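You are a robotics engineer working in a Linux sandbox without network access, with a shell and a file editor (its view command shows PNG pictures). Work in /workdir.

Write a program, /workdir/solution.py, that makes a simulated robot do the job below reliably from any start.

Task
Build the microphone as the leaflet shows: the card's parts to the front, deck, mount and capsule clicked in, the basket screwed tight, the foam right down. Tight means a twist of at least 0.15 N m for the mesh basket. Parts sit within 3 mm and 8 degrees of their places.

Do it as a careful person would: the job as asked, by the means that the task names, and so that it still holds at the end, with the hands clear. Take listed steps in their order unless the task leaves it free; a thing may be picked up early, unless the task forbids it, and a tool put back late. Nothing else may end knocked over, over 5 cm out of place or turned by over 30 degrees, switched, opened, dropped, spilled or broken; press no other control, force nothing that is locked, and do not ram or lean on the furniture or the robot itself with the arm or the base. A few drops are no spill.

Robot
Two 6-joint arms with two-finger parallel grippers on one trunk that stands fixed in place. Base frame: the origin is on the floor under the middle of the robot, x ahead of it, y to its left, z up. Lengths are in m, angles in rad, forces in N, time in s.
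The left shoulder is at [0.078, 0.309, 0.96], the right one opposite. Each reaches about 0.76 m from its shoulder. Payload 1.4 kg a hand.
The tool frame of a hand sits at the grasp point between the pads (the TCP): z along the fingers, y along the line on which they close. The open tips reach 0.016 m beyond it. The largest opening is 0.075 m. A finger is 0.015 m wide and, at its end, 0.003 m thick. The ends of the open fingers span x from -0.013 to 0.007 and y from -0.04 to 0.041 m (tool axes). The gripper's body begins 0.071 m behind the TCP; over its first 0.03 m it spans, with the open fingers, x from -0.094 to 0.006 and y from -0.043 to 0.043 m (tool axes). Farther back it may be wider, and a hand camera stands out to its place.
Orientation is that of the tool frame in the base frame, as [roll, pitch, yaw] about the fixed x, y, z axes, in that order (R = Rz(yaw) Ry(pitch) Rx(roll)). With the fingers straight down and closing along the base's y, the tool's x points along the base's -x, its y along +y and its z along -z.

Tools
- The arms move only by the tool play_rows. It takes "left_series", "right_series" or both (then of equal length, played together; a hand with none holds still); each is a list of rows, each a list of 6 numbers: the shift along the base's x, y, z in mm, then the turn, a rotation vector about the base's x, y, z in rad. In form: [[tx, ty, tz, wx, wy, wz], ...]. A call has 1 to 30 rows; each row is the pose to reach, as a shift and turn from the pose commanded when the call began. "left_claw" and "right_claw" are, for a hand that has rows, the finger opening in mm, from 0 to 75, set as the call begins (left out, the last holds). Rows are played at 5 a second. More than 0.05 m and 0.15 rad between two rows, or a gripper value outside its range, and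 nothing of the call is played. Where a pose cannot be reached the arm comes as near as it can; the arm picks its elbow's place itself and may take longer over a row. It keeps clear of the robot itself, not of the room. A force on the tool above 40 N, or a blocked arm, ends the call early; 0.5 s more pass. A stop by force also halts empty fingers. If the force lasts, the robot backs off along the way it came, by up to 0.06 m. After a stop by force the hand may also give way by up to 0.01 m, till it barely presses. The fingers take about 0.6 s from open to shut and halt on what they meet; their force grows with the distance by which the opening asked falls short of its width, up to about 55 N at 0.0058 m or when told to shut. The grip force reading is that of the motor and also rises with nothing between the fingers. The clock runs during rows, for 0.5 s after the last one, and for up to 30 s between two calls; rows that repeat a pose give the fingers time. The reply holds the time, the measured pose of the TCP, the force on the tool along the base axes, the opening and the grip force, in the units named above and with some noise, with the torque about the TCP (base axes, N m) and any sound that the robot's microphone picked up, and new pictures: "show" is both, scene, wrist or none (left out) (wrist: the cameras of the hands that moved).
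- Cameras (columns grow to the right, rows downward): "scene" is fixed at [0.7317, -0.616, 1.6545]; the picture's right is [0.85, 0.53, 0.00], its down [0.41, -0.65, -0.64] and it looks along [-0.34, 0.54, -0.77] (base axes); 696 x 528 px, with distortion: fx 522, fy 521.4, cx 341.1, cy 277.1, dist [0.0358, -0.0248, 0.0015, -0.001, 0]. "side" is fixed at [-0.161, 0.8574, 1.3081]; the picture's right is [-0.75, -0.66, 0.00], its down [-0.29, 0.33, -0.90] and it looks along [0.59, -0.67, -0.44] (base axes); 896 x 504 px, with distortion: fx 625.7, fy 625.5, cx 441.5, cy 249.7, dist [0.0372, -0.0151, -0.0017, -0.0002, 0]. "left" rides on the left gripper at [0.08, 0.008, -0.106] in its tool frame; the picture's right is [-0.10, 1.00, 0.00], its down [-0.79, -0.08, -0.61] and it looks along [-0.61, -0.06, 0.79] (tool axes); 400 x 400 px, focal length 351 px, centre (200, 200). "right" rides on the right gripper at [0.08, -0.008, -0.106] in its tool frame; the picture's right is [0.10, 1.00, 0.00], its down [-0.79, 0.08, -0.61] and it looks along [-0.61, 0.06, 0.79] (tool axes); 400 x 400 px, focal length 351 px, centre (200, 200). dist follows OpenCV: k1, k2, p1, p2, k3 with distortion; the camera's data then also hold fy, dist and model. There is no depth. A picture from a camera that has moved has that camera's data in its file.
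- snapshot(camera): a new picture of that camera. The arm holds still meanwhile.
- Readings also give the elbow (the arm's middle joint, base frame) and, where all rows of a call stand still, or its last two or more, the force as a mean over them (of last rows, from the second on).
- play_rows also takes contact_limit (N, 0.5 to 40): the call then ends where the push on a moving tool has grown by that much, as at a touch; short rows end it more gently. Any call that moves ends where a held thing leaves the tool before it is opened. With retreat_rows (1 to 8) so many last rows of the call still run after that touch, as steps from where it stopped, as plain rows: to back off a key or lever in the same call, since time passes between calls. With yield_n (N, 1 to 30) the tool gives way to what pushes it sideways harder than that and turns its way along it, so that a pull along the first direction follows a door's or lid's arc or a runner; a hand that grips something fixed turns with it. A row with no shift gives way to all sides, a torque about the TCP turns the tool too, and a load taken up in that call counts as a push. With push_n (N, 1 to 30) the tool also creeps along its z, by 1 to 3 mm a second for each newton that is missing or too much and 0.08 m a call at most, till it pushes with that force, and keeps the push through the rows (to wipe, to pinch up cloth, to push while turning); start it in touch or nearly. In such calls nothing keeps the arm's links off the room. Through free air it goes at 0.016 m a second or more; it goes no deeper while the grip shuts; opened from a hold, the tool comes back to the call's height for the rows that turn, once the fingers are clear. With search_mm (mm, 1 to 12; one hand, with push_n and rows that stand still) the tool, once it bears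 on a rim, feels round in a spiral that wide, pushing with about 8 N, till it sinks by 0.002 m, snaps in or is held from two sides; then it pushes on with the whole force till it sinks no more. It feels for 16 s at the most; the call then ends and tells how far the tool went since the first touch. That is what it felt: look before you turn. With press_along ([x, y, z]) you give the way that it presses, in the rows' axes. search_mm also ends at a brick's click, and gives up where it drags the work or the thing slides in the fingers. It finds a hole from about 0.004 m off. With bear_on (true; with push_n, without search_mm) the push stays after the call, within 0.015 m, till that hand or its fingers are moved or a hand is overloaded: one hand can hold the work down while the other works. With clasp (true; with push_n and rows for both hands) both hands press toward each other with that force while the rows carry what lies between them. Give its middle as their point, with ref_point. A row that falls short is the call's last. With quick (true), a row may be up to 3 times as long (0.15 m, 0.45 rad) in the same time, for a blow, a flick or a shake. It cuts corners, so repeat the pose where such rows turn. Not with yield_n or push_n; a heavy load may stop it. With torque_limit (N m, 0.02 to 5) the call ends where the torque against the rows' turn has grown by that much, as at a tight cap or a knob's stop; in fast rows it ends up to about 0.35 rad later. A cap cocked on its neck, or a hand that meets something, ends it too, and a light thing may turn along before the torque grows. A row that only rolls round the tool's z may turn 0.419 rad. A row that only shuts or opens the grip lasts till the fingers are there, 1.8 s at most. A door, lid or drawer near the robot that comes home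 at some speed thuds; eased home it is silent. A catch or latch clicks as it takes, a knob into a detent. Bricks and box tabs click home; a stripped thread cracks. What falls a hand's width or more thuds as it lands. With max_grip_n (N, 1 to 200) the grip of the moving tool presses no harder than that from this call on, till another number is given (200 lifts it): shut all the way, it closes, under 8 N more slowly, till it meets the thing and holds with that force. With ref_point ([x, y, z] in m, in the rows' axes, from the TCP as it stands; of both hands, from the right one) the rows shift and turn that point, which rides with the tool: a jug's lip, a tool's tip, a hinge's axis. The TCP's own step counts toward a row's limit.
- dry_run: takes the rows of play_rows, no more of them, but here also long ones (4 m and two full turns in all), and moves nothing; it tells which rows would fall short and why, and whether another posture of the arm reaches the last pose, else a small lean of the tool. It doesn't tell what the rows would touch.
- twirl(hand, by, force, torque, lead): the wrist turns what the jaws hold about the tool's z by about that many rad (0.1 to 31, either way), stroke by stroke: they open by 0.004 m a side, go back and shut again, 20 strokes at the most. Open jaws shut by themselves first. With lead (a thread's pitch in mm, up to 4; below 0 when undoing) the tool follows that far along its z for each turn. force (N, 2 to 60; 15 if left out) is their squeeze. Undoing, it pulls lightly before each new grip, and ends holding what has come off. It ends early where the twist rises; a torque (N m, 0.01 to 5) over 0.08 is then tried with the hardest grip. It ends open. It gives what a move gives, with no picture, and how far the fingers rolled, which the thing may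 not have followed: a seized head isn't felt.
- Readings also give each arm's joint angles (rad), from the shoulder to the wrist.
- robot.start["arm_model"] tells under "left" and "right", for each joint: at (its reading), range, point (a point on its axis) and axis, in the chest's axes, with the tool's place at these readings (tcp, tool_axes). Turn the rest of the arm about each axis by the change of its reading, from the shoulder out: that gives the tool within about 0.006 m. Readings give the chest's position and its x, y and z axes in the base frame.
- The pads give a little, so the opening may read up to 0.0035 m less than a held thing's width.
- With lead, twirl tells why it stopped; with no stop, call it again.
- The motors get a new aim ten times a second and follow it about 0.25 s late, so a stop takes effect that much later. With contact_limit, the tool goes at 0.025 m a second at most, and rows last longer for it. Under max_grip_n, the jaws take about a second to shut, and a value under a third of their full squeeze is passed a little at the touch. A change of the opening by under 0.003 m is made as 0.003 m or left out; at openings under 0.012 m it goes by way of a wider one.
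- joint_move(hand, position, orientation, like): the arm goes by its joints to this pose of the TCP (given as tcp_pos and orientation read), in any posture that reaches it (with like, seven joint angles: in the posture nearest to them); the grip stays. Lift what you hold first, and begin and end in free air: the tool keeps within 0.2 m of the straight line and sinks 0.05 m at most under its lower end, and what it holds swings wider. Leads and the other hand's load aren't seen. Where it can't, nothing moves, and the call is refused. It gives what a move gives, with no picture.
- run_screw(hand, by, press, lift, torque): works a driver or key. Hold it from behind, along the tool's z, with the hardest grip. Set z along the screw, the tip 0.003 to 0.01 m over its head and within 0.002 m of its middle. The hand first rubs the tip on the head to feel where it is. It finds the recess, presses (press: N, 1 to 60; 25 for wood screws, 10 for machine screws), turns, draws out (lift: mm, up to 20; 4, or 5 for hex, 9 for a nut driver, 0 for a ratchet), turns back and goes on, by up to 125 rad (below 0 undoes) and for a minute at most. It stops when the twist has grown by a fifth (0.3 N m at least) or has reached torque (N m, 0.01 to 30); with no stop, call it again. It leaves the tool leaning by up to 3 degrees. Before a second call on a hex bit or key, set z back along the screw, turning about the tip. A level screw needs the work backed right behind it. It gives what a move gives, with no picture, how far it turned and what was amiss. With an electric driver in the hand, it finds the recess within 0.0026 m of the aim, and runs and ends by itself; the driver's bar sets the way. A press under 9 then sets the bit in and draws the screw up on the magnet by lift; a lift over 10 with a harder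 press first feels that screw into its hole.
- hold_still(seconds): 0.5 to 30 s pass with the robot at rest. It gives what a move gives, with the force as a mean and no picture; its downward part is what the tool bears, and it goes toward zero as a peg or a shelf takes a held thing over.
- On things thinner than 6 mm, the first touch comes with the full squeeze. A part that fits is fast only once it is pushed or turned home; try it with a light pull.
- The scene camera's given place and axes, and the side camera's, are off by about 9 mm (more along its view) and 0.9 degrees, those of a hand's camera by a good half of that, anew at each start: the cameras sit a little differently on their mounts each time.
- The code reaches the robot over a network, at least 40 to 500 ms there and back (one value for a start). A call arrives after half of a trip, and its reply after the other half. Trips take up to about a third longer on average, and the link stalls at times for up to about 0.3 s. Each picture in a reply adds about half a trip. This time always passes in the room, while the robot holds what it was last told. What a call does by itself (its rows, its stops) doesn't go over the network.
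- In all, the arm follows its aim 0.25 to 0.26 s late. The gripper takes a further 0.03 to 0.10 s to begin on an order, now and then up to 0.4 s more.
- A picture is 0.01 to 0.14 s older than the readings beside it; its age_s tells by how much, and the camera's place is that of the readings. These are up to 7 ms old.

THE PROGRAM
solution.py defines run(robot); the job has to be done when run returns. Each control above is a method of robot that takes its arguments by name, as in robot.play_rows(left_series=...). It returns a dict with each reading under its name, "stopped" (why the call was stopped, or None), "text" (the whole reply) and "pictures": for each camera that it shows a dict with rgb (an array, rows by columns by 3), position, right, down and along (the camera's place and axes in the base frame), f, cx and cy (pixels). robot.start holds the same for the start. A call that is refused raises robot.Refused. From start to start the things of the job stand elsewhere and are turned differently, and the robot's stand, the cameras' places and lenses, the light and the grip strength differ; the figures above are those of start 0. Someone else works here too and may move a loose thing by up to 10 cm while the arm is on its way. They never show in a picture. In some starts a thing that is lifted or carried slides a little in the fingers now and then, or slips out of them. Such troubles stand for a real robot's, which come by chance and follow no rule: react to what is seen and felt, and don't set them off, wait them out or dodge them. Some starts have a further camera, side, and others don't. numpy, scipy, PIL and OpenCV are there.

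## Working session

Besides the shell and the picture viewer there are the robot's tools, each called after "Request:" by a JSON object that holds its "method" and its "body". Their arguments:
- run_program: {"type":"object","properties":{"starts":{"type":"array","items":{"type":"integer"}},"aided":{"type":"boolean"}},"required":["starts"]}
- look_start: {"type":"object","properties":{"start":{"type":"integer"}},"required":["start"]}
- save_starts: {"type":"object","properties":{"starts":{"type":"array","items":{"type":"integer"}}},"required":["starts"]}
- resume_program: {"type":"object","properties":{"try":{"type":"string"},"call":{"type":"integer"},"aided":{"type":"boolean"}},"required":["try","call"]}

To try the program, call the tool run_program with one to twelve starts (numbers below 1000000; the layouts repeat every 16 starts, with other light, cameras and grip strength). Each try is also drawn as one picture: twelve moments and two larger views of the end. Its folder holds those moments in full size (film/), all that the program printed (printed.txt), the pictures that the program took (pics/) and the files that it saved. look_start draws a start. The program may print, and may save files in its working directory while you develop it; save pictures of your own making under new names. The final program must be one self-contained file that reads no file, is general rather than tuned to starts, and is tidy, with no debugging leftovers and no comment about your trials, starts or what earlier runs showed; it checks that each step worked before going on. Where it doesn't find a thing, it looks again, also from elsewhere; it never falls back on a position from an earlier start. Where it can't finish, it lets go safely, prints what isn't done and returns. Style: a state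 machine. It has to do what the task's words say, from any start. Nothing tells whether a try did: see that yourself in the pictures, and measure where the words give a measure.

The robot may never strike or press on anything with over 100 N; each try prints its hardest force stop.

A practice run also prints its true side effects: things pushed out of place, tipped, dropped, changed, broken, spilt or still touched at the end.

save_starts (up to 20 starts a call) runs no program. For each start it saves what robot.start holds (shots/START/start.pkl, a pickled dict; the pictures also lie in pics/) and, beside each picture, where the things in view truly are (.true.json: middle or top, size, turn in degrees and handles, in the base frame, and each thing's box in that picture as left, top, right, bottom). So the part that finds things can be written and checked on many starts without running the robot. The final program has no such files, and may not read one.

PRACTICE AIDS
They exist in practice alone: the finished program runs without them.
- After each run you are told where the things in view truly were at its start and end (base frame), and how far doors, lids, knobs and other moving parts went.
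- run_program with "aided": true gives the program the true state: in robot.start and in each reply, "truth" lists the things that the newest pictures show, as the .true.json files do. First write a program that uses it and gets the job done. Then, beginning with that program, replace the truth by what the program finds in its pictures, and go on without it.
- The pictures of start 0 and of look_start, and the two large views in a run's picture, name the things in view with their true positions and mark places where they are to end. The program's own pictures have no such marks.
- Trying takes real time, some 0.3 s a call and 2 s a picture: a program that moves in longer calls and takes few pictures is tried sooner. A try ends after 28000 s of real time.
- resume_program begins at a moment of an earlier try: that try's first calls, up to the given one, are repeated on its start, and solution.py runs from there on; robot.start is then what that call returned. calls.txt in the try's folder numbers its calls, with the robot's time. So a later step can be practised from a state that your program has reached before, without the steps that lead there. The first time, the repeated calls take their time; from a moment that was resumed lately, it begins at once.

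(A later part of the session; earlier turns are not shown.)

```bash
cd /workdir && cat src/ma*.py src/mb*.py
```

```text
# ----------------------------------------------------------------------------- handling

SOFT_GRIP = 0.0035
GOOD_MATCH = 0.5
PARKED = {hand: frame((0.24, 0.38 * np.sign(SHOULDER[hand][1]), 1.0), tool_axes(0, 0.1)) for hand in HANDS}


class Lost(Trouble):
    """A part is not where it was thought to be."""

    def __init__(self, part):
        super().__init__(f"the {part.name} is not where it was expected")
        self.part = part


class Hands:
    """Moves the arms about, and picks parts up and puts them down."""

    def __init__(self, bench):
        self.bench, self.rig = bench, bench.rig

    def go(self, arm, q, clear_way=True):
        """Move by a free route; the other arm makes way if it has to."""
        route = self.bench.space(arm).route(arm.joints(), q)
        if route is None and clear_way:
            self.park(self.rig.other(arm))
            route = self.bench.space(arm).route(arm.joints(), q)
        if route is None:
            raise Trouble("there is no free route")
        self.rig.follow(arm, sampled(route, 0.025 if arm.held else 0.04))
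        self.check_grip(arm)

    def reach(self, arm, pose):
        self.go(arm, arm.joints_for(pose))

    def park(self, arm):
        q = arm.solve(PARKED[arm.hand])[0]
        if travel(arm.joints(), q) > 0.03:
            self.go(arm, q, clear_way=False)
        if not arm.held and arm.opening < WIDE_OPEN - 0.005:
            self.rig.grip(arm, WIDE_OPEN)

    def get_ready(self, arm, opening=WIDE_OPEN):
        """Give an empty hand the bench to itself, and set its fingers where there is room to."""
        self.park(self.rig.other(arm))
        if Space(arm, self.bench.blocks(), opening=min(opening, WIDE_OPEN)).clearance(arm.joints()[None])[0] < 0.003:
            self.park(arm)
        if abs(arm.opening - opening) > 0.003:
            self.rig.grip(arm, opening)

    def withdraw(self, arm, distance=0.04):
        """Draw the open fingers away from what lies between them."""
        pose = arm.pose()
        ways = unit([Z - pose[:3, 2], Z - 3 * pose[:3, 2], -pose[:3, 2], Z, Z - X, 0.3 * Z - X])
        for goal in shifted(pose, np.vstack([ways, ways / 2]) * distance):
            if arm.solve(goal)[1] > -0.01:
                self.rig.glide(arm, goal, 0.007)
                return

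    def watch(self, arm, point, poses, across):
        """Bring the other hand's camera to see a point from aside and across a direction, clear of this arm at these poses."""
        watcher = self.rig.other(arm)
        q, sight = camera_poses(watcher, point, (0.17, 0.3), (200, 150), 5000)
        eyes = (watcher.pose(q) @ watcher.camera_seat())[:, :3, 3]
        bodies = [self.bench.body(arm, arm.solve(pose)[0]) for pose in poses]
        other = tuple(np.concatenate(part) for part in zip(*bodies))
        cost = (8 * norm(eyes - point) + 2.5 * (unit(sight[:, :2]) @ unit(across[:2])) ** 2 + 4 * (sight[:, 2] + 0.42) ** 2
                + 0.5 * travel(watcher.joints(), q))
        order = np.argsort(cost)
        order = order[Space(watcher, self.bench.blocks(), other).clearance(q[order]) > 0.028]
        if not len(order):
            raise Trouble("the other hand finds no place to look from")
        self.go(watcher, q[order[0]], clear_way=False)
        return watcher

    @staticmethod
    def is_gripping(arm):
        return arm.opening > 0.4 * min(arm.width, 0.012)

    def check_grip(self, arm):
        """Make sure that the fingers have not closed on nothing."""
        if arm.held and not self.is_gripping(arm):
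            raise Trouble(f"the {arm.held.name} slipped out")

    def opening_for(self, arm, part, tool, width):
        """The widest opening for the fingers that the things round a part allow."""
        q = arm.solve(backed_off(tool, np.array([[0], [0.015]])))[0]
        spares = np.array([LOOKING_OPENING, 0.014, 0.01, SPARE_OPENING])
        gaps = np.array([Space(arm, self.bench.blocks([part]), opening=min(width + spare, WIDE_OPEN)).clearance(q).min()
                         for spare in spares])
        return width + spares[np.argmax(gaps >= np.minimum(0.3 * spares, gaps[-1] - 0.0003))]

    def take(self, part, move):
        """Grip a part with the hold chosen for a move."""
        arm, bench = move.arm, self.bench
        self.get_ready(arm, move.width + LOOKING_OPENING)
        part.pose = part.pose @ inverse(move.turn)
        self.reach(arm, backed_off(part.pose @ move.hold, STANDOFF))
        if part.is_guided():
            seen = bench.examine([arm], [part, *bench.beneath(part)], {part: SEATING})
        else:
            seen = bench.examine([arm], [part], {part: AT_REST})
        if seen[part].quality < GOOD_MATCH:
            raise Lost(part)
        tool = part.pose @ move.hold
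        opening = self.opening_for(arm, part, tool, move.width)
        self.rig.grip(arm, opening)
        self.rig.glide(arm, backed_off(tool, 0.018))
        self.rig.settle(arm, backed_off(tool, 0.016), Z * 0.01, 0.001)
        self.rig.glide(arm, backed_off(tool, 0.001), 0.004)
        there = self.rig.settle(arm, tool, Z * 0.01, 0.0008) < 0.004
        grip = inverse(arm.pose()) @ part.pose
        if there:
            self.rig.grip(arm, 0 if part.squeeze else move.width - SOFT_GRIP, part.squeeze or 200)
        if not there or part.squeeze and abs(arm.opening - move.width + 0.0009) > min(0.004, 0.4 * move.width):
            self.rig.grip(arm, opening)
            self.withdraw(arm)
            raise Lost(part)
        arm.held, arm.width = part, arm.opening
        arm.grip = shifted(grip, -Y * transform(grip, move.hold[:3, 3])[1])

    def lift(self, arm, height=LIFT):
        arm.burden = 1.1 * arm.held.weight
        self.rig.glide(arm, shifted(arm.pose(), Z * height), 0.006, free=False)
        arm.burden = arm.held.weight
        self.check_grip(arm)

    def find_in_hand(self, arm, arms=None):
        """Measure how the part sits in the hand, also after it has slid. Returns whether it shows there."""
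        part, arms, grip = arm.held, arms or [arm], arm.grip
        if self.bench.examine(arms, [part])[part].quality > 0.65:
            return True
        x, z, turn = grid(np.linspace(-0.016, 0.016, 9), np.linspace(-0.016, 0.016, 9), np.linspace(-0.6, 0.6, 9))
        slides = frame(Z * 0.01) @ frame(np.c_[x, 0 * x, z], about(Y, turn)) @ frame(-Z * 0.01)
        shows = self.bench.examine(arms, [part], trials=arm.pose() @ slides @ grip)[part].quality > 0.4
        arm.grip = arm.grip if shows else grip
        return shows

    def let_go(self, arm, play=RELEASE_OPENING):
        part = arm.held
        self.rig.relax(arm)
        part.pose = arm.pose() @ arm.grip
        self.rig.grip(arm, arm.opening + play + 0.001)
        arm.held = None
        self.withdraw(arm)

    def put(self, arm, pose):
        """Set the held part down."""
        part = arm.held
        self.reach(arm, shifted(pose @ inverse(arm.grip), Z * 0.025))
        if part is not self.bench.foot:
            self.find_in_hand(arm)
        tool = pose @ inverse(arm.grip)
        self.rig.glide(arm, shifted(tool, Z * 0.008), 0.005)
        self.rig.settle(arm, shifted(tool, Z * 0.006), arm.grip[:3, 3], 0.002, 3)
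        self.rig.glide(arm, shifted(tool, -Z * 0.003), 0.002, free=False)
        self.let_go(arm)
        part.pose = frame((*part.pose[:2, 3], pose[2, 3]), pose[:3, :3])
        if self.bench.examine([arm], [part], {part: AT_REST * [1, 1, 1, 1, 1, 1.5]}, (25, *FROM_AFAR))[part].quality < GOOD_MATCH:
            raise Lost(part)

    def lay_down(self, arm):
        """Get rid of the held part at a near place on the mat."""
        move = Chooser(self.bench, arm.held).putting_down()
        if move is None:
            raise Trouble(f"there is no place to put the {arm.held.name}")
        self.put(arm, move.goal)

    def come_clear(self, arm):
        """After a trouble: see what the hand still holds, and raise it from whatever it is near."""
        if not arm.burden:
            self.rig.relax(arm)
        part, shows = arm.held, True
        if part:
            shows = self.is_gripping(arm) and (part is self.bench.foot or self.find_in_hand(arm))
            part.pose = arm.pose() @ arm.grip
            if not self.is_gripping(arm) or not (shows or part.squeeze):
                arm.held, arm.burden = None, 0.0
                self.bench.lose(part)
        if arm.held and part.is_guided():
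            if part.rise() < part.engaged + 0.002:
                self.let_go(arm)
            else:
                self.lift(arm, part.mouths[0] + HOVER - part.rise())
        space = self.bench.space(arm, self.bench.lost)
        exits = [q for q in space.exits(arm.joints()) if space.is_free(arm.joints(), q, 0.01)]
        if exits and arm.pose()[2, 3] < MAT + 0.13:
            self.rig.follow(arm, sampled([arm.joints(), max(exits, key=lambda q: arm.pose(q)[2, 3])], 0.015))
        if arm.held and not shows:
            self.lay_down(arm)


# ----------------------------------------------------------------------------- looking round

WORKPLACE = np.array([0.45, -0.06, MAT])
SEARCHED = np.array([[-0.16, -0.42, 0], [0.13, 0.42, 0]])
SEARCH_ORDER = ("foam", "tube", "foot", "card", "basket", "deck", "capsule", "mount")


def in_open_view(cameras, points):
    """Which points each camera pose shows beside and between its fingers, and how far off they are."""
    local = transform(inverse(cameras), points)
    u, v = np.moveaxis(local[..., :2] / np.maximum(local[..., 2:], 1e-3) * 351 + 200, -1, 0)
    inside = (local[..., 2] > 0) & (np.abs(u - 200) < 180) & (v > 20)
    return inside & ((v < 150) | ((np.abs(u - 200) < 70) & (v < 290))), norm(local)


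def patch(low, high, step=0.03):
    """Points at the height of the parts, between two corners on the ground."""
    x, y = grid(*(np.linspace(a, b, 2 + int((b - a) / step)) for a, b in zip(low[:2], high[:2])))
    return np.c_[x, y, 0 * x + MAT + 0.02]


class Scout:
    """Searches the bench with the hands' cameras."""

    def __init__(self, hands):
        self.hands, self.bench, self.rig = hands, hands.bench, hands.rig
        self.random = np.random.default_rng(0)

    def view_from(self, arm, q):
        self.hands.go(arm, q)
        return self.bench.views(arm)[0]

    def free_arms(self):
        """The arms that hold nothing, one after the other, each with wide fingers and the bench to itself."""
        for arm in self.rig.arms.values():
            if not arm.held:
                self.hands.get_ready(arm)
                yield arm

    def overview(self):
        """One view from high up for each hand."""
        views = []
        for arm in self.free_arms():
            side = np.sign(SHOULDER[arm.hand][1])
            q, sight = camera_poses(arm, WORKPLACE - Y * side * 0.06, (0.42, 0.5), (200, 110), 6000)
            roll = np.abs((arm.pose(q) @ arm.camera_seat())[:, 2, 0])
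            cost = roll - 3 * sight @ unit([0.3, -side, -1.1]) + 10 * (self.bench.space(arm).clearance(q) < 0.03)
            views += self.view_from(arm, q[cost.argmin()])
        return views

    def cover(self, points, count, distances=(0.27, 0.42)):
        """So many views for each free hand, which between them show these points."""
        views, seen = [], np.zeros(len(points))
        for arm in self.free_arms():
            own = np.where((points[:, 1] - points[:, 1].mean()) * np.sign(SHOULDER[arm.hand][1]) > -0.05, 1, 0.3)
            targets = points[self.random.choice(len(points), 24, p=own / own.sum())]
            q = np.vstack([camera_poses(arm, target, distances, (200, 95), 300)[0] for target in targets])
            q = q[self.bench.space(arm).clearance(q) > 0.03]
            cameras = arm.pose(q) @ arm.camera_seat()
            shown, far = in_open_view(cameras, points)
            steep = cameras[:, 2, 3:] - points[:, 2] > 0.55 * far
            worth = shown * steep * np.minimum(1, np.mean(distances) / far) ** 4 * own
            for _ in range(count if len(q) else 0):
                best = (24 * worth @ 0.3 ** seen / len(points) - travel(arm.joints(), q)).argmax()
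                views += self.view_from(arm, q[best])
                seen += worth[best]
                worth[travel(q[best], q) < 0.08] *= 0.3
        return views

    def nests(self, part):
        """The places off the ground where a part can be."""
        nests = [self.bench.board @ nest for nest in part.nests]
        return np.array(nests + list(part.way_home() if part.base in self.bench.built and part in self.bench.lost else ()))

    def survey(self):
        """Calibrate the arms, and find the furniture and the parts. Returns the parts that remain doubtful."""
        bench = self.bench
        views = self.overview()
        views += self.cover(transform(find_board(views), patch((-0.13, -0.39), (0.13, 0.39)) - Z * MAT), 5)
        fit, agreement = bench.calibrate(views)
        if agreement < 0.4:
            for arm in self.rig.arms.values():
                arm.errors = Unknown(ARM_ERROR_SPREAD, ARM_ERROR_MEAN)
            raise Trouble("the mat does not show clearly")
        fit.learn(*(arm.errors for arm in self.rig.arms.values()))
        finder = bench.finder(views, bench.parts)
        leaflet = finder.find_leaflet(bench.board)
        if leaflet.agreement > GOOD_MATCH:
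            bench.leaflet = leaflet.pose
            finder.accept(LEAFLET, leaflet.pose)
        corners, doubtful = transform(bench.board, SEARCHED)[:, :2], []
        for part in sorted(bench.parts, key=lambda part: SEARCH_ORDER.index(part.name)):
            sighting = finder.find(part, *corners, self.nests(part))
            part.pose = sighting.pose
            if sighting.is_sure():
                finder.accept(part.shape, part.pose)
            else:
                doubtful.append(part)
        tall = UNSEEN_ROOM[2:] if bench.leaflet is None else [block.moved(bench.leaflet) for block in LEAFLET_HULL]
        bench.furniture = [TABLE_TOP, *(block.moved(bench.board) for block in BOARD_HULL), *finder.devices(bench.board), *tall]
        return doubtful

    def locate(self, part):
        """Search for a part round its last known place, then all over the bench, then round the best guess."""
        bench, place = self.bench, part.middle()
        wanted, sought = (bench.built, bench.microphone()) if part is bench.foot else ([part], part)
        for reach, count in ((0.14, 2), (None, 4), (0.05, 2)):
            low, high = transform(bench.board, SEARCHED * 1.1) if reach is None else (place - reach, place + reach)
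            views = bench.steady(self.cover(patch(low, high), count, (0.27, 0.42) if reach is None else (0.2, 0.36)))
            sighting = bench.finder(views, wanted).find(sought, low[:2], high[:2], self.nests(part))
            place = transform(sighting.pose, sought.shape.centre)
            if sighting.is_sure():
                bench.place(part, sighting.pose)
                return
        raise Trouble(f"the {part.name} is nowhere to be seen")

    def face(self, part):
        """Bring the nearer hand's camera to see a part of the microphone from its front or back. Returns that arm."""
        arm = min(self.rig.arms.values(), key=lambda arm: norm(SHOULDER[arm.hand] - part.middle()))
        self.hands.get_ready(arm)
        other = self.rig.other(arm)
        return self.hands.watch(other, transform(part.home(), part.shape.centre), [other.pose()], self.bench.foot.pose[:3, 0])

    def tell_ends(self, part):
        """Look at both ends of a lying part, to see which one has the mark."""
        blocks, scores = self.bench.blocks([part]), np.zeros(len(part.mark.turns))
        for end in part.pose @ part.mark.turns:
            target, options = transform(end, part.mark.points.mean(0)), []
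            for arm in self.rig.arms.values():
                q, sight = camera_poses(arm, target, (0.14, 0.3), (200, 130), 4000)
                eyes = (arm.pose(q) @ arm.camera_seat())[:, :3, 3]
                lines = target + (eyes - target) * np.linspace(0.03, 0.6, 30)[:, None, None]
                open_ = np.min([block.distance(lines).min(0) for block in blocks], 0) > 0.001
                worth = -(sight @ end[:3, 2]) / norm(eyes - target) * open_ * (Space(arm, blocks).clearance(q) > 0.025)
                options += [(worth.max(), arm, q[worth.argmax()])] if len(q) else []
            worth, arm, q = max(options, key=lambda option: option[0])
            if worth > 1:
                self.hands.get_ready(arm)
                finder = self.bench.finder(self.bench.steady(self.view_from(arm, q)), [part])
                sighting = finder.refine(part.shape, part.pose, AT_REST, FROM_AFAR)
                if sighting.agreement < GOOD_MATCH:
                    raise Lost(part)
                scores += finder.evidence.darkness(part.mark, sighting.pose @ part.mark.turns)
                if np.ptp(scores) > 25:
                    break
        part.pose = part.pose @ part.mark.turns[scores.argmax()]
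```

```bash
cd /workdir && cat src/m2*.py src/m6*.py
```

```text
# ----------------------------------------------------------------------------- the arms

STIFFNESS = np.array([80., 80, 80, 10, 10, 10])
FRICTION_LAG = np.array([[7., 22, 14, 20, 18, 17], [7, 32, 20, 23, 18, 17]]) * 1e-3
JOINT_JERK = np.array([1., 2, 2, 2.5, 2.5, 2.5]) * 1e-3
JOINT_SETS = np.array(list(itertools.product((0., 1.), repeat=6)))[1:]
HAND_MASS_CENTRE = np.array([-0.03, 0, -0.1])
WIDE_OPEN = 0.075

# What the readings leave out: joint offsets, the shoulder's and the camera's seats, and sag.
ARM_ERROR_MEAN = np.r_[np.zeros(10), -0.008, np.zeros(7), 0.028, 0.0, 0.125, 0.15, 0.15]
ARM_ERROR_SPREAD = np.r_[0.02, 0.02, 0.02, 0.045, 0.035, 0.035, [0.006] * 3, 0.006, 0.01, 0.002,
                         [0.005] * 3, [0.008] * 3, 0.02, 0.015, 0.05, 0.04, 0.03]


class Trouble(Exception):
    """A step did not work out."""


class Unknown:
    """A Gaussian belief about some numbers, with the best guess in value."""

    def __init__(self, spread, mean=0.0):
        self.root = np.diag(spread)
        self.mean = np.zeros(len(spread)) + mean
        self.value = self.mean.copy()


def compliance(q, point):
    """How far the TCP gives for each newton of an upright force at a point of the tool."""
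    return norm(jacobian(q)[..., :3, :] @ (jacobian(q, point)[..., 2, :] / STIFFNESS)[..., None] @ np.ones(1))


def bent_joints(motors, errors):
    """True joint angles for motor angles, given the arm's errors."""
    tool, places, axes = chain(motors)
    levers = transform(tool, HAND_MASS_CENTRE)[..., None, :] - places
    load = (axes * np.cross(levers, -Z)).sum(-1)
    return motors + errors[..., :6] + load * np.insert(errors[..., 18:], 0, 0, -1)


class Arm:
    """One arm: its readings, its last command and the calibration that links them to the room."""

    def __init__(self, hand, reply):
        self.hand = hand
        self.errors = Unknown(ARM_ERROR_SPREAD, ARM_ERROR_MEAN)
        self.trim = np.eye(4)
        self.lag = FRICTION_LAG
        self.read(reply)
        self.command = self.motors
        picture = reply["pictures"][hand]
        camera = frame(picture["position"], np.array([picture[k] for k in ("right", "down", "along")]).T)
        self.mount = inverse(self.nominal_pose(self.motors)) @ camera
        self.held, self.grip, self.width, self.burden = None, np.eye(4), 0.0, 0.0

    def _read_motors(self, reply):
        q = np.array(reply[self.hand + "_joint angles"])[[0, 1, 3, 4, 5, 6]]
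        q = (q - [0, 0, 0, 0, np.pi / 2, 0]) * JOINT_SIGN[self.hand]
        roll, pitch, yaw = reply[self.hand + "_orientation"]
        pose = frame(reply[self.hand + "_tcp_pos"], about(Z, yaw) @ about(Y, pitch) @ about(X, roll))
        weight = np.array([7., 7, 7, 1, 1, 1])
        A = np.vstack([jacobian(q) * weight[:, None], np.eye(6)])
        b = np.r_[difference(pose, self.nominal_pose(q)) * weight, np.zeros(6)]
        return q + np.linalg.lstsq(A, b, rcond=None)[0]

    def read(self, reply):
        self.motors = self._read_motors(reply)
        self.opening = reply[self.hand + "_grip_width"]
        self.force = np.array(reply[self.hand + "_contact_force"])
        self.torque = np.array(reply[self.hand + "_wrist_torque"])

    def nominal_pose(self, motors):
        return shifted(chain(motors)[0], SHOULDER[self.hand])

    def base(self, errors=None):
        errors = self.errors.value if errors is None else errors
        return shifted(small_motion(errors[..., 6:12]), SHOULDER[self.hand])

    def camera_seat(self, errors=None):
        errors = self.errors.value if errors is None else errors
        return self.mount @ small_motion(errors[..., 12:18])

    def joints(self):
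        return bent_joints(self.motors, self.errors.value)

    def pose(self, q=None):
        return self.base() @ chain(self.joints() if q is None else q)[0] @ self.trim

    def motors_for(self, q):
        motors = q - self.errors.value[:6]
        return motors - (bent_joints(motors, self.errors.value) - q)

    def solve(self, poses):
        """True joint angles for tool poses, and how far they stay within the joints' ranges."""
        q = solve_joints(inverse(self.base()) @ poses @ inverse(self.trim))
        motors = q - self.errors.value[:6]
        room = np.minimum(motors - JOINT_LOW, JOINT_HIGH - motors).min(-1)
        return np.nan_to_num(q), np.nan_to_num(room, nan=-1.0)

    def joints_for(self, poses):
        q, room = self.solve(poses)
        if np.min(room) < -0.03:
            raise Trouble("a pose is out of reach")
        return q


class Rig:
    """Both arms, driven in joint space through the robot's pose rows."""

    def __init__(self, robot):
        self.robot = robot
        self.reply = robot.start
        self.arms = {hand: Arm(hand, robot.start) for hand in HANDS}
        self.sounds = collections.Counter()

    def other(self, arm):
        return next(a for a in self.arms.values() if a is not arm)

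    def call(self, control, **arguments):
        self.reply = getattr(self.robot, control)(**arguments)
        for arm in self.arms.values():
            arm.read(self.reply)
        self.sounds.update(re.findall(r"\w+", str(self.reply.get("heard"))))
        return self.reply

    def clips(self):
        """How many clips are fast, going by the sounds of their catching and letting go."""
        return self.sounds["snap"] - self.sounds["pop"]

    def synchronise(self, arm):
        """Make the robot's idea of the commanded pose the same as this program's."""
        motors = np.clip(arm.motors, JOINT_LOW - 0.04, JOINT_HIGH + 0.04)
        T = arm.nominal_pose(motors)
        angles = [np.arctan2(T[2, 1], T[2, 2]), -np.arcsin(T[2, 0]), np.arctan2(T[1, 0], T[0, 0])]
        arm.command, arm.burden = motors, 0.0
        self.call("joint_move", hand=arm.hand, position=T[:3, 3].tolist(), orientation=[float(a) for a in angles],
                  like=list(self.reply[arm.hand + "_joint angles"]))

    def play(self, arm, commands, **options):
        """Play motor commands, one for each row. Returns why the robot stopped early, or None."""
        commands = np.clip(commands, JOINT_LOW - 0.04, JOINT_HIGH + 0.04)
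        rows = [arm.command]
        for command in commands:
            step = difference(arm.nominal_pose(command), arm.nominal_pose(rows[-1]))
            parts = 1 + int(max(norm(step[:3]) / 0.042, norm(step[3:]) / 0.13))
            rows.extend(np.linspace(rows[-1], command, parts + 1)[1:])
        for first in range(1, len(rows), 30):
            batch = np.array(rows[first:first + 30])
            series = difference(arm.nominal_pose(batch), arm.nominal_pose(arm.command)) * [1e3, 1e3, 1e3, 1, 1, 1]
            reply = self.call("play_rows", **{arm.hand + "_series": series.tolist()}, **options)
            arm.command = batch[-1]
            if reply["stopped"] or "out of reach" in reply["text"]:
                self.synchronise(arm)
                return reply["stopped"] or "out of reach"
        return None

    def follow(self, arm, path, push=None, free=True, **options):
        """Move along true joint angles, leading each joint by what its friction and its load hold back.

        push is a force and torque on the tool's surroundings, for each row, that is kept up at the end.
        After a free move, what the joints fell short by improves the estimate of their friction.
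        """
        path = np.asarray(path)
        steps = np.diff([arm.joints(), *path], axis=0)
        way = np.sign(steps) * (np.abs(steps).sum(0) > 0.0015)
        motors = arm.motors_for(path)
        wrench = np.r_[Z * arm.burden, ORIGIN] + (0 if push is None else push)
        strained = motors + np.einsum("...ij,...i->...j", jacobian(path), wrench) / STIFFNESS
        commands = strained + np.where(way > 0, arm.lag[0], arm.lag[1]) * way
        stopped = self.play(arm, [*commands, commands[-1], commands[-1], *[strained[-1]] * (1 + bool(arm.burden))], **options)
        if stopped:
            raise Trouble(f"a move ended early ({stopped})")
        if free and push is None and not arm.burden:
            short = np.clip((motors[-1] - arm.motors) * way[-1], -0.01, 0.01)
            arm.lag = np.clip(arm.lag + 0.7 * short * [way[-1] > 0, way[-1] < 0], -0.005, 0.055)

    def glide(self, arm, goal, step=0.01, **options):
        """Move the tool to a pose in a straight line."""
        start = arm.pose()
        change = difference(goal, start)
        rows = 2 + int((norm(change[:3]) + 0.1 * norm(change[3:])) / step)
        t = np.linspace(0, 1, rows + 1)[1:, None]
        self.follow(arm, arm.joints_for(nudged(start, change * (1.5 * t - 0.5 * t ** 3))), **options)

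    def settle(self, arm, goal, point=ORIGIN, tolerance=0.0005, tries=8, upright=0.7):
        """Bring a point of the tool to its place by small steps of as few joints as will do."""
        weight = np.array([1, 1, upright, 0.03, 0.03, 0.03])
        for _ in range(tries):
            error = difference(goal @ frame(point), arm.pose() @ frame(point)) * weight
            J = jacobian(arm.joints(), point) * weight[:, None]
            used = J * JOINT_SETS[:, None]
            steps = np.linalg.solve(np.swapaxes(used, 1, 2) @ used + 1e-5 * np.eye(6), (error @ used)[..., None])[..., 0]
            left = np.hypot(norm(steps @ J.T - error), norm(JOINT_SETS * norm(J.T) * JOINT_JERK))
            if norm(error) < max(tolerance, left.min()):
                break
            self.follow(arm, [arm.joints() + steps[left.argmin()]])
        return norm(difference(goal @ frame(point), arm.pose() @ frame(point))[:3])

    def relax(self, arm):
        """Take the strain out of the joints."""
        arm.burden = 0.0
        self.play(arm, np.linspace(arm.command, arm.motors, 5)[1:])

    def grip(self, arm, opening, force=200, rows=1):
        options = {arm.hand + "_claw": float(np.clip(opening, 0, WIDE_OPEN) * 1e3), "max_grip_n": force}
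        return self.play(arm, [arm.command] * rows, **options)

    def photograph(self, *arms):
        """New pictures from these arms' cameras."""
        rows = {arm.hand + "_series": [[0.0] * 6] for arm in arms}
        return self.call("play_rows", show="wrist", **rows)["pictures"]


# ----------------------------------------------------------------------------- the kit

ALL_ROUND = np.arange(12) * np.pi / 6
ACROSS_WIDTH, ACROSS_FACES = np.array([0.5, -0.5]) * np.pi, np.array([0, np.pi])
TIP_HALF = 0.0068


class Holds(NamedTuple):
    """Tool poses in a part's frame, with the width between the fingers and a penalty for each."""
    poses: np.ndarray
    widths: np.ndarray
    penalties: np.ndarray


def hold_poses(azimuth, tilt, along, height):
    """Tool poses with the middle of the fingertips at a height, and so far beyond the part's axis."""
    axes = tool_axes(azimuth, tilt)
    tips = np.stack(np.broadcast_arrays(along * np.cos(azimuth), along * np.sin(azimuth), height), -1)
    return frame(tips - axes[..., 2] * FINGER_TIP, axes)


def hold_rows(width, azimuth, tilt, along, height, penalty):
    return [(pose, width / 1e3, penalty) for pose in hold_poses(azimuth, tilt, along, height)]


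def from_above(width, azimuths, floor, overlap, penalty=0.0):
    """Holds whose fingers come down to a floor and cover so much of the part above it; lengths in mm."""
    azimuth, tilt = grid(azimuths, np.radians(np.arange(-30, 51, 10)))
    along = overlap / 2e3 * np.tan(tilt - 0.3)
    return hold_rows(width, azimuth, tilt, along, floor / 1e3 + TIP_HALF * np.abs(np.sin(tilt)), penalty)


def from_aside(width, azimuths, height, past, penalty=0.0, sides=(-1, 1)):
    """Holds whose fingers reach so far past the part's axis at a height; lengths in mm."""
    azimuth, side, tilt = grid(azimuths, sides, np.radians(np.arange(50, 111, 10)))
    along = side * (past / 1e3 - TIP_HALF * np.abs(np.cos(tilt)))
    return hold_rows(width, azimuth, side * tilt, along, np.full(len(tilt), height / 1e3), penalty)


def moved(holds, motions, penalty=0.0):
    """The holds, and their images under motions that leave the gripped faces the same."""
    return holds + [(motion @ pose, width, own + penalty) for motion in motions for pose, width, own in holds]


def post(radius, low, high, pose=np.eye(4)):
    return Block(pose @ frame(Z * (low + high) / 2e3), np.array([radius, radius, (high - low) / 2]) / 1e3, True)


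def brick(x, y, z):
    return box_between(*np.transpose([limits(extent) for extent in (x, y, z)]) / 1e3)


def tipped(shape, angle=90, roll=0):
    """The pose of a shape on the ground at the origin, rolled about its axis and then tipped forward; in degrees."""
    pose = turned(X, np.radians(angle)) @ turned(Z, np.radians(roll)) @ frame(-shape.centre)
    return shifted(pose, -Z * transform(pose, shape.corners)[:, 2].min())


class Mark:
    """A dark rectangle in a round face at the top of a part, and the turns that change nothing else; in mm."""

    def __init__(self, half, surround, height, contrast, turns):
        points = np.transpose(grid(*(np.linspace(-a, a, 19) for a in surround), [height]))
        points = points[norm(points[:, :2] / surround) <= 1]
        inside = (np.abs(points[:, :2]) < half).all(1)
        self.points, self.weights = points / 1e3, ~inside / (~inside).sum() - inside / inside.sum()
        self.area, self.contrast, self.turns = 4e-6 * np.prod(half), contrast, np.array(turns)


class Part:
    """One part of the microphone: how it looks, how to hold it and where it belongs.

    turns lists the poses that leave it unchanged, rests the ways it is laid on level ground, leans the other
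    ways it may lie there, nests its places on the board. It sits on its base at the height seat. On the way there it passes the mouths of its guides at
    those heights above the seat, and from engaged downward it stays in them by itself; all three in mm.
    It is gripped with the force squeeze, or only up to its width if that is 0, and clicks in at the force click.
    """

    def __init__(self, name, shape, hull, holds, turns, rests, base=None, seat=0, mouths=(0,), engaged=0, squeeze=25,
                 click=0, weight=0, nests=(), leans=(), mark=None):
        self.name, self.shape, self.hull, self.turns, self.rests = name, shape, hull, np.array(turns), rests
        self.holds = Holds(*map(np.array, zip(*holds)))
        self.base, self.seat, self.mouths, self.engaged = base, seat / 1e3, np.array(mouths) / 1e3, engaged / 1e3
        self.squeeze, self.click, self.weight, self.nests, self.leans, self.mark = squeeze, click, weight, nests, leans, mark
        self.skin = np.vstack([block.skin() for block in hull])
        self.round = len(turns) > 2
        self.pose = None

    def home(self):
        return self.base.pose @ frame(Z * self.seat)

    def middle(self):
        return transform(self.pose, self.shape.centre)

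    def is_guided(self):
        """Whether the part stands in line with its home, no higher than the first of its mouths."""
        if not self.base or self.base.pose is None or self.pose is None:
            return False
        local = inverse(self.home()) @ self.likest(self.pose, self.home())
        return norm(local[:2, 3]) < 0.008 and local[2, 2] > 0.95 and -0.006 < local[2, 3] < self.mouths[0] + 0.004

    def rise(self):
        """How far the part stands above its home."""
        return (inverse(self.home()) @ self.likest(self.pose, self.home()))[2, 3]

    def way_home(self):
        """Poses on the part's way down through its guides."""
        return self.home() @ frame(Z * np.arange(0, self.mouths[0] + 0.003, 0.002)[:, None])

    def balls(self, pose):
        return np.c_[transform(pose, self.skin), np.zeros(len(self.skin))]

    def likest(self, pose, model):
        """The same pose of the part, described as nearly like a model pose as its symmetry allows."""
        poses = pose @ self.turns
        pose = poses[(poses[:, :3, :3] * model[:3, :3]).sum((1, 2)).argmax()]
        return pose @ turned(Z, heading((inverse(pose) @ model)[:2, 0])) if self.round else pose


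def end_for_end(length):
    return frame(Z * length / 1e3, about(X, np.pi))


def kit():
    """The parts in the leaflet's order."""
    standing, half_turns, all_turns = np.eye(4), turned(Z, ACROSS_FACES), turned(Z, ALL_ROUND)
    disc = frame(Z * 0.0273)
    foot = Part("foot", FOOT,
                [post(56, 0, 11.6), post(23, 11.6, 53), *(brick(x, 4.4, (53, 128)) for x in ((13.5, 18.4), (-18.4, -13.5)))],
                from_above(36.8, ACROSS_WIDTH, 98, 24), [standing], [standing], squeeze=55, weight=13.3)
    card = Part("card", CARD, [brick(16, 1.2, (0, 66)), brick(9.6, (-12.4, 0), (6, 42))],
                from_above(2.4, ACROSS_FACES, 52, 12) + from_above(32, ACROSS_WIDTH, 42, 20, 0.5)
                + [hold for height in (8, 15, 22, 30, 37, 44)
                   for hold in from_aside(32, ACROSS_WIDTH, height, min(7, 14.8 - height / 4.1), abs(height - 37) / 40)],
                [standing], [tipped(CARD, 104), tipped(CARD, -90)],
                foot, 54, [74], 57, 20, nests=frame(RACK_PLACE, about(Z, ACROSS_WIDTH)),
                leans=[tipped(CARD, 52), tipped(CARD, 90, 58), tipped(CARD, 90, -58)])
    tube = Part("tube", TUBE, [post(23, 0, 80)],
                moved(from_above(45.8, ALL_ROUND, 54, 24) + from_aside(45.8, ALL_ROUND, 56, 12), [end_for_end(79.7)]),
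                [*all_turns, *(all_turns @ end_for_end(79.7))], [standing, tipped(TUBE)], foot, 48, [80, 6])
    deck = Part("deck", DECK, [post(23, 0, 15.2), post(19.6, 15.2, 21.6)], from_above(45.6, ALL_ROUND, 8, 8),
                half_turns, [standing], tube, 74, [6], 2, 55, 24,
                leans=[tipped(DECK, 180)], mark=Mark((8.3, 5.8), (10.3, 10.3), 21, 0.4, turned(Z, np.radians(np.arange(-90, 90, 1.5)))))
    mount = Part("mount", MOUNT, [brick(8, 5.5, (0, 29))],
                 from_above(16, ACROSS_WIDTH, 16, 12) + from_above(11, ACROSS_FACES, 16, 12)
                 + moved(from_aside(16, ACROSS_WIDTH, 21, 3.7) + from_aside(11, ACROSS_FACES, 21, 6), [end_for_end(29)]),
                 half_turns, [standing, tipped(MOUNT), tipped(MOUNT, 90, 90)], deck, 10, [12], 5, 50, 18,
                 mark=Mark((4.3, 1.7), (7.5, 4.6), 29, 0.25, [standing, end_for_end(29)]))
    capsule = Part("capsule", CAPSULE, [post(16, -4.8, 4.8, disc @ turned(X, np.pi / 2)), brick(7, 4.7, (0, 13))],
                   from_above(32, ACROSS_WIDTH, 19, 16) + from_above(9.6, ACROSS_FACES, 24, 16, 0.5)
                   + moved(from_aside(32, ACROSS_WIDTH, 27, 3),
                           disc @ turned(Y, np.radians([-40, -20, 20, 40, 140, 160, 180, 200, 220])) @ inverse(disc), 1.0),
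                   half_turns, [tipped(CAPSULE)], mount, 21, [8], 4, 40, 18,
                   nests=[frame(HOLDER_PLACE + Z * 0.0035, about(Z, np.pi / 2))])
    basket = Part("basket", BASKET, [post(23, 0, 70)],
                  from_above(45, ALL_ROUND, 40, 20) + moved(from_aside(45, ALL_ROUND, 42, 12), [end_for_end(66)]),
                  all_turns, [standing, tipped(BASKET)], deck, 16, [59, 8], 3.5, 14)
    foam = Part("foam", FOAM, [post(29, 0, 64)], from_above(57.6, ALL_ROUND, 30, 20) + from_aside(57.6, ALL_ROUND, 35, 14),
                all_turns, [standing, tipped(FOAM)], basket, 16, [54], 46, 0)
    return [foot, card, tube, deck, mount, capsule, basket, foam]
```

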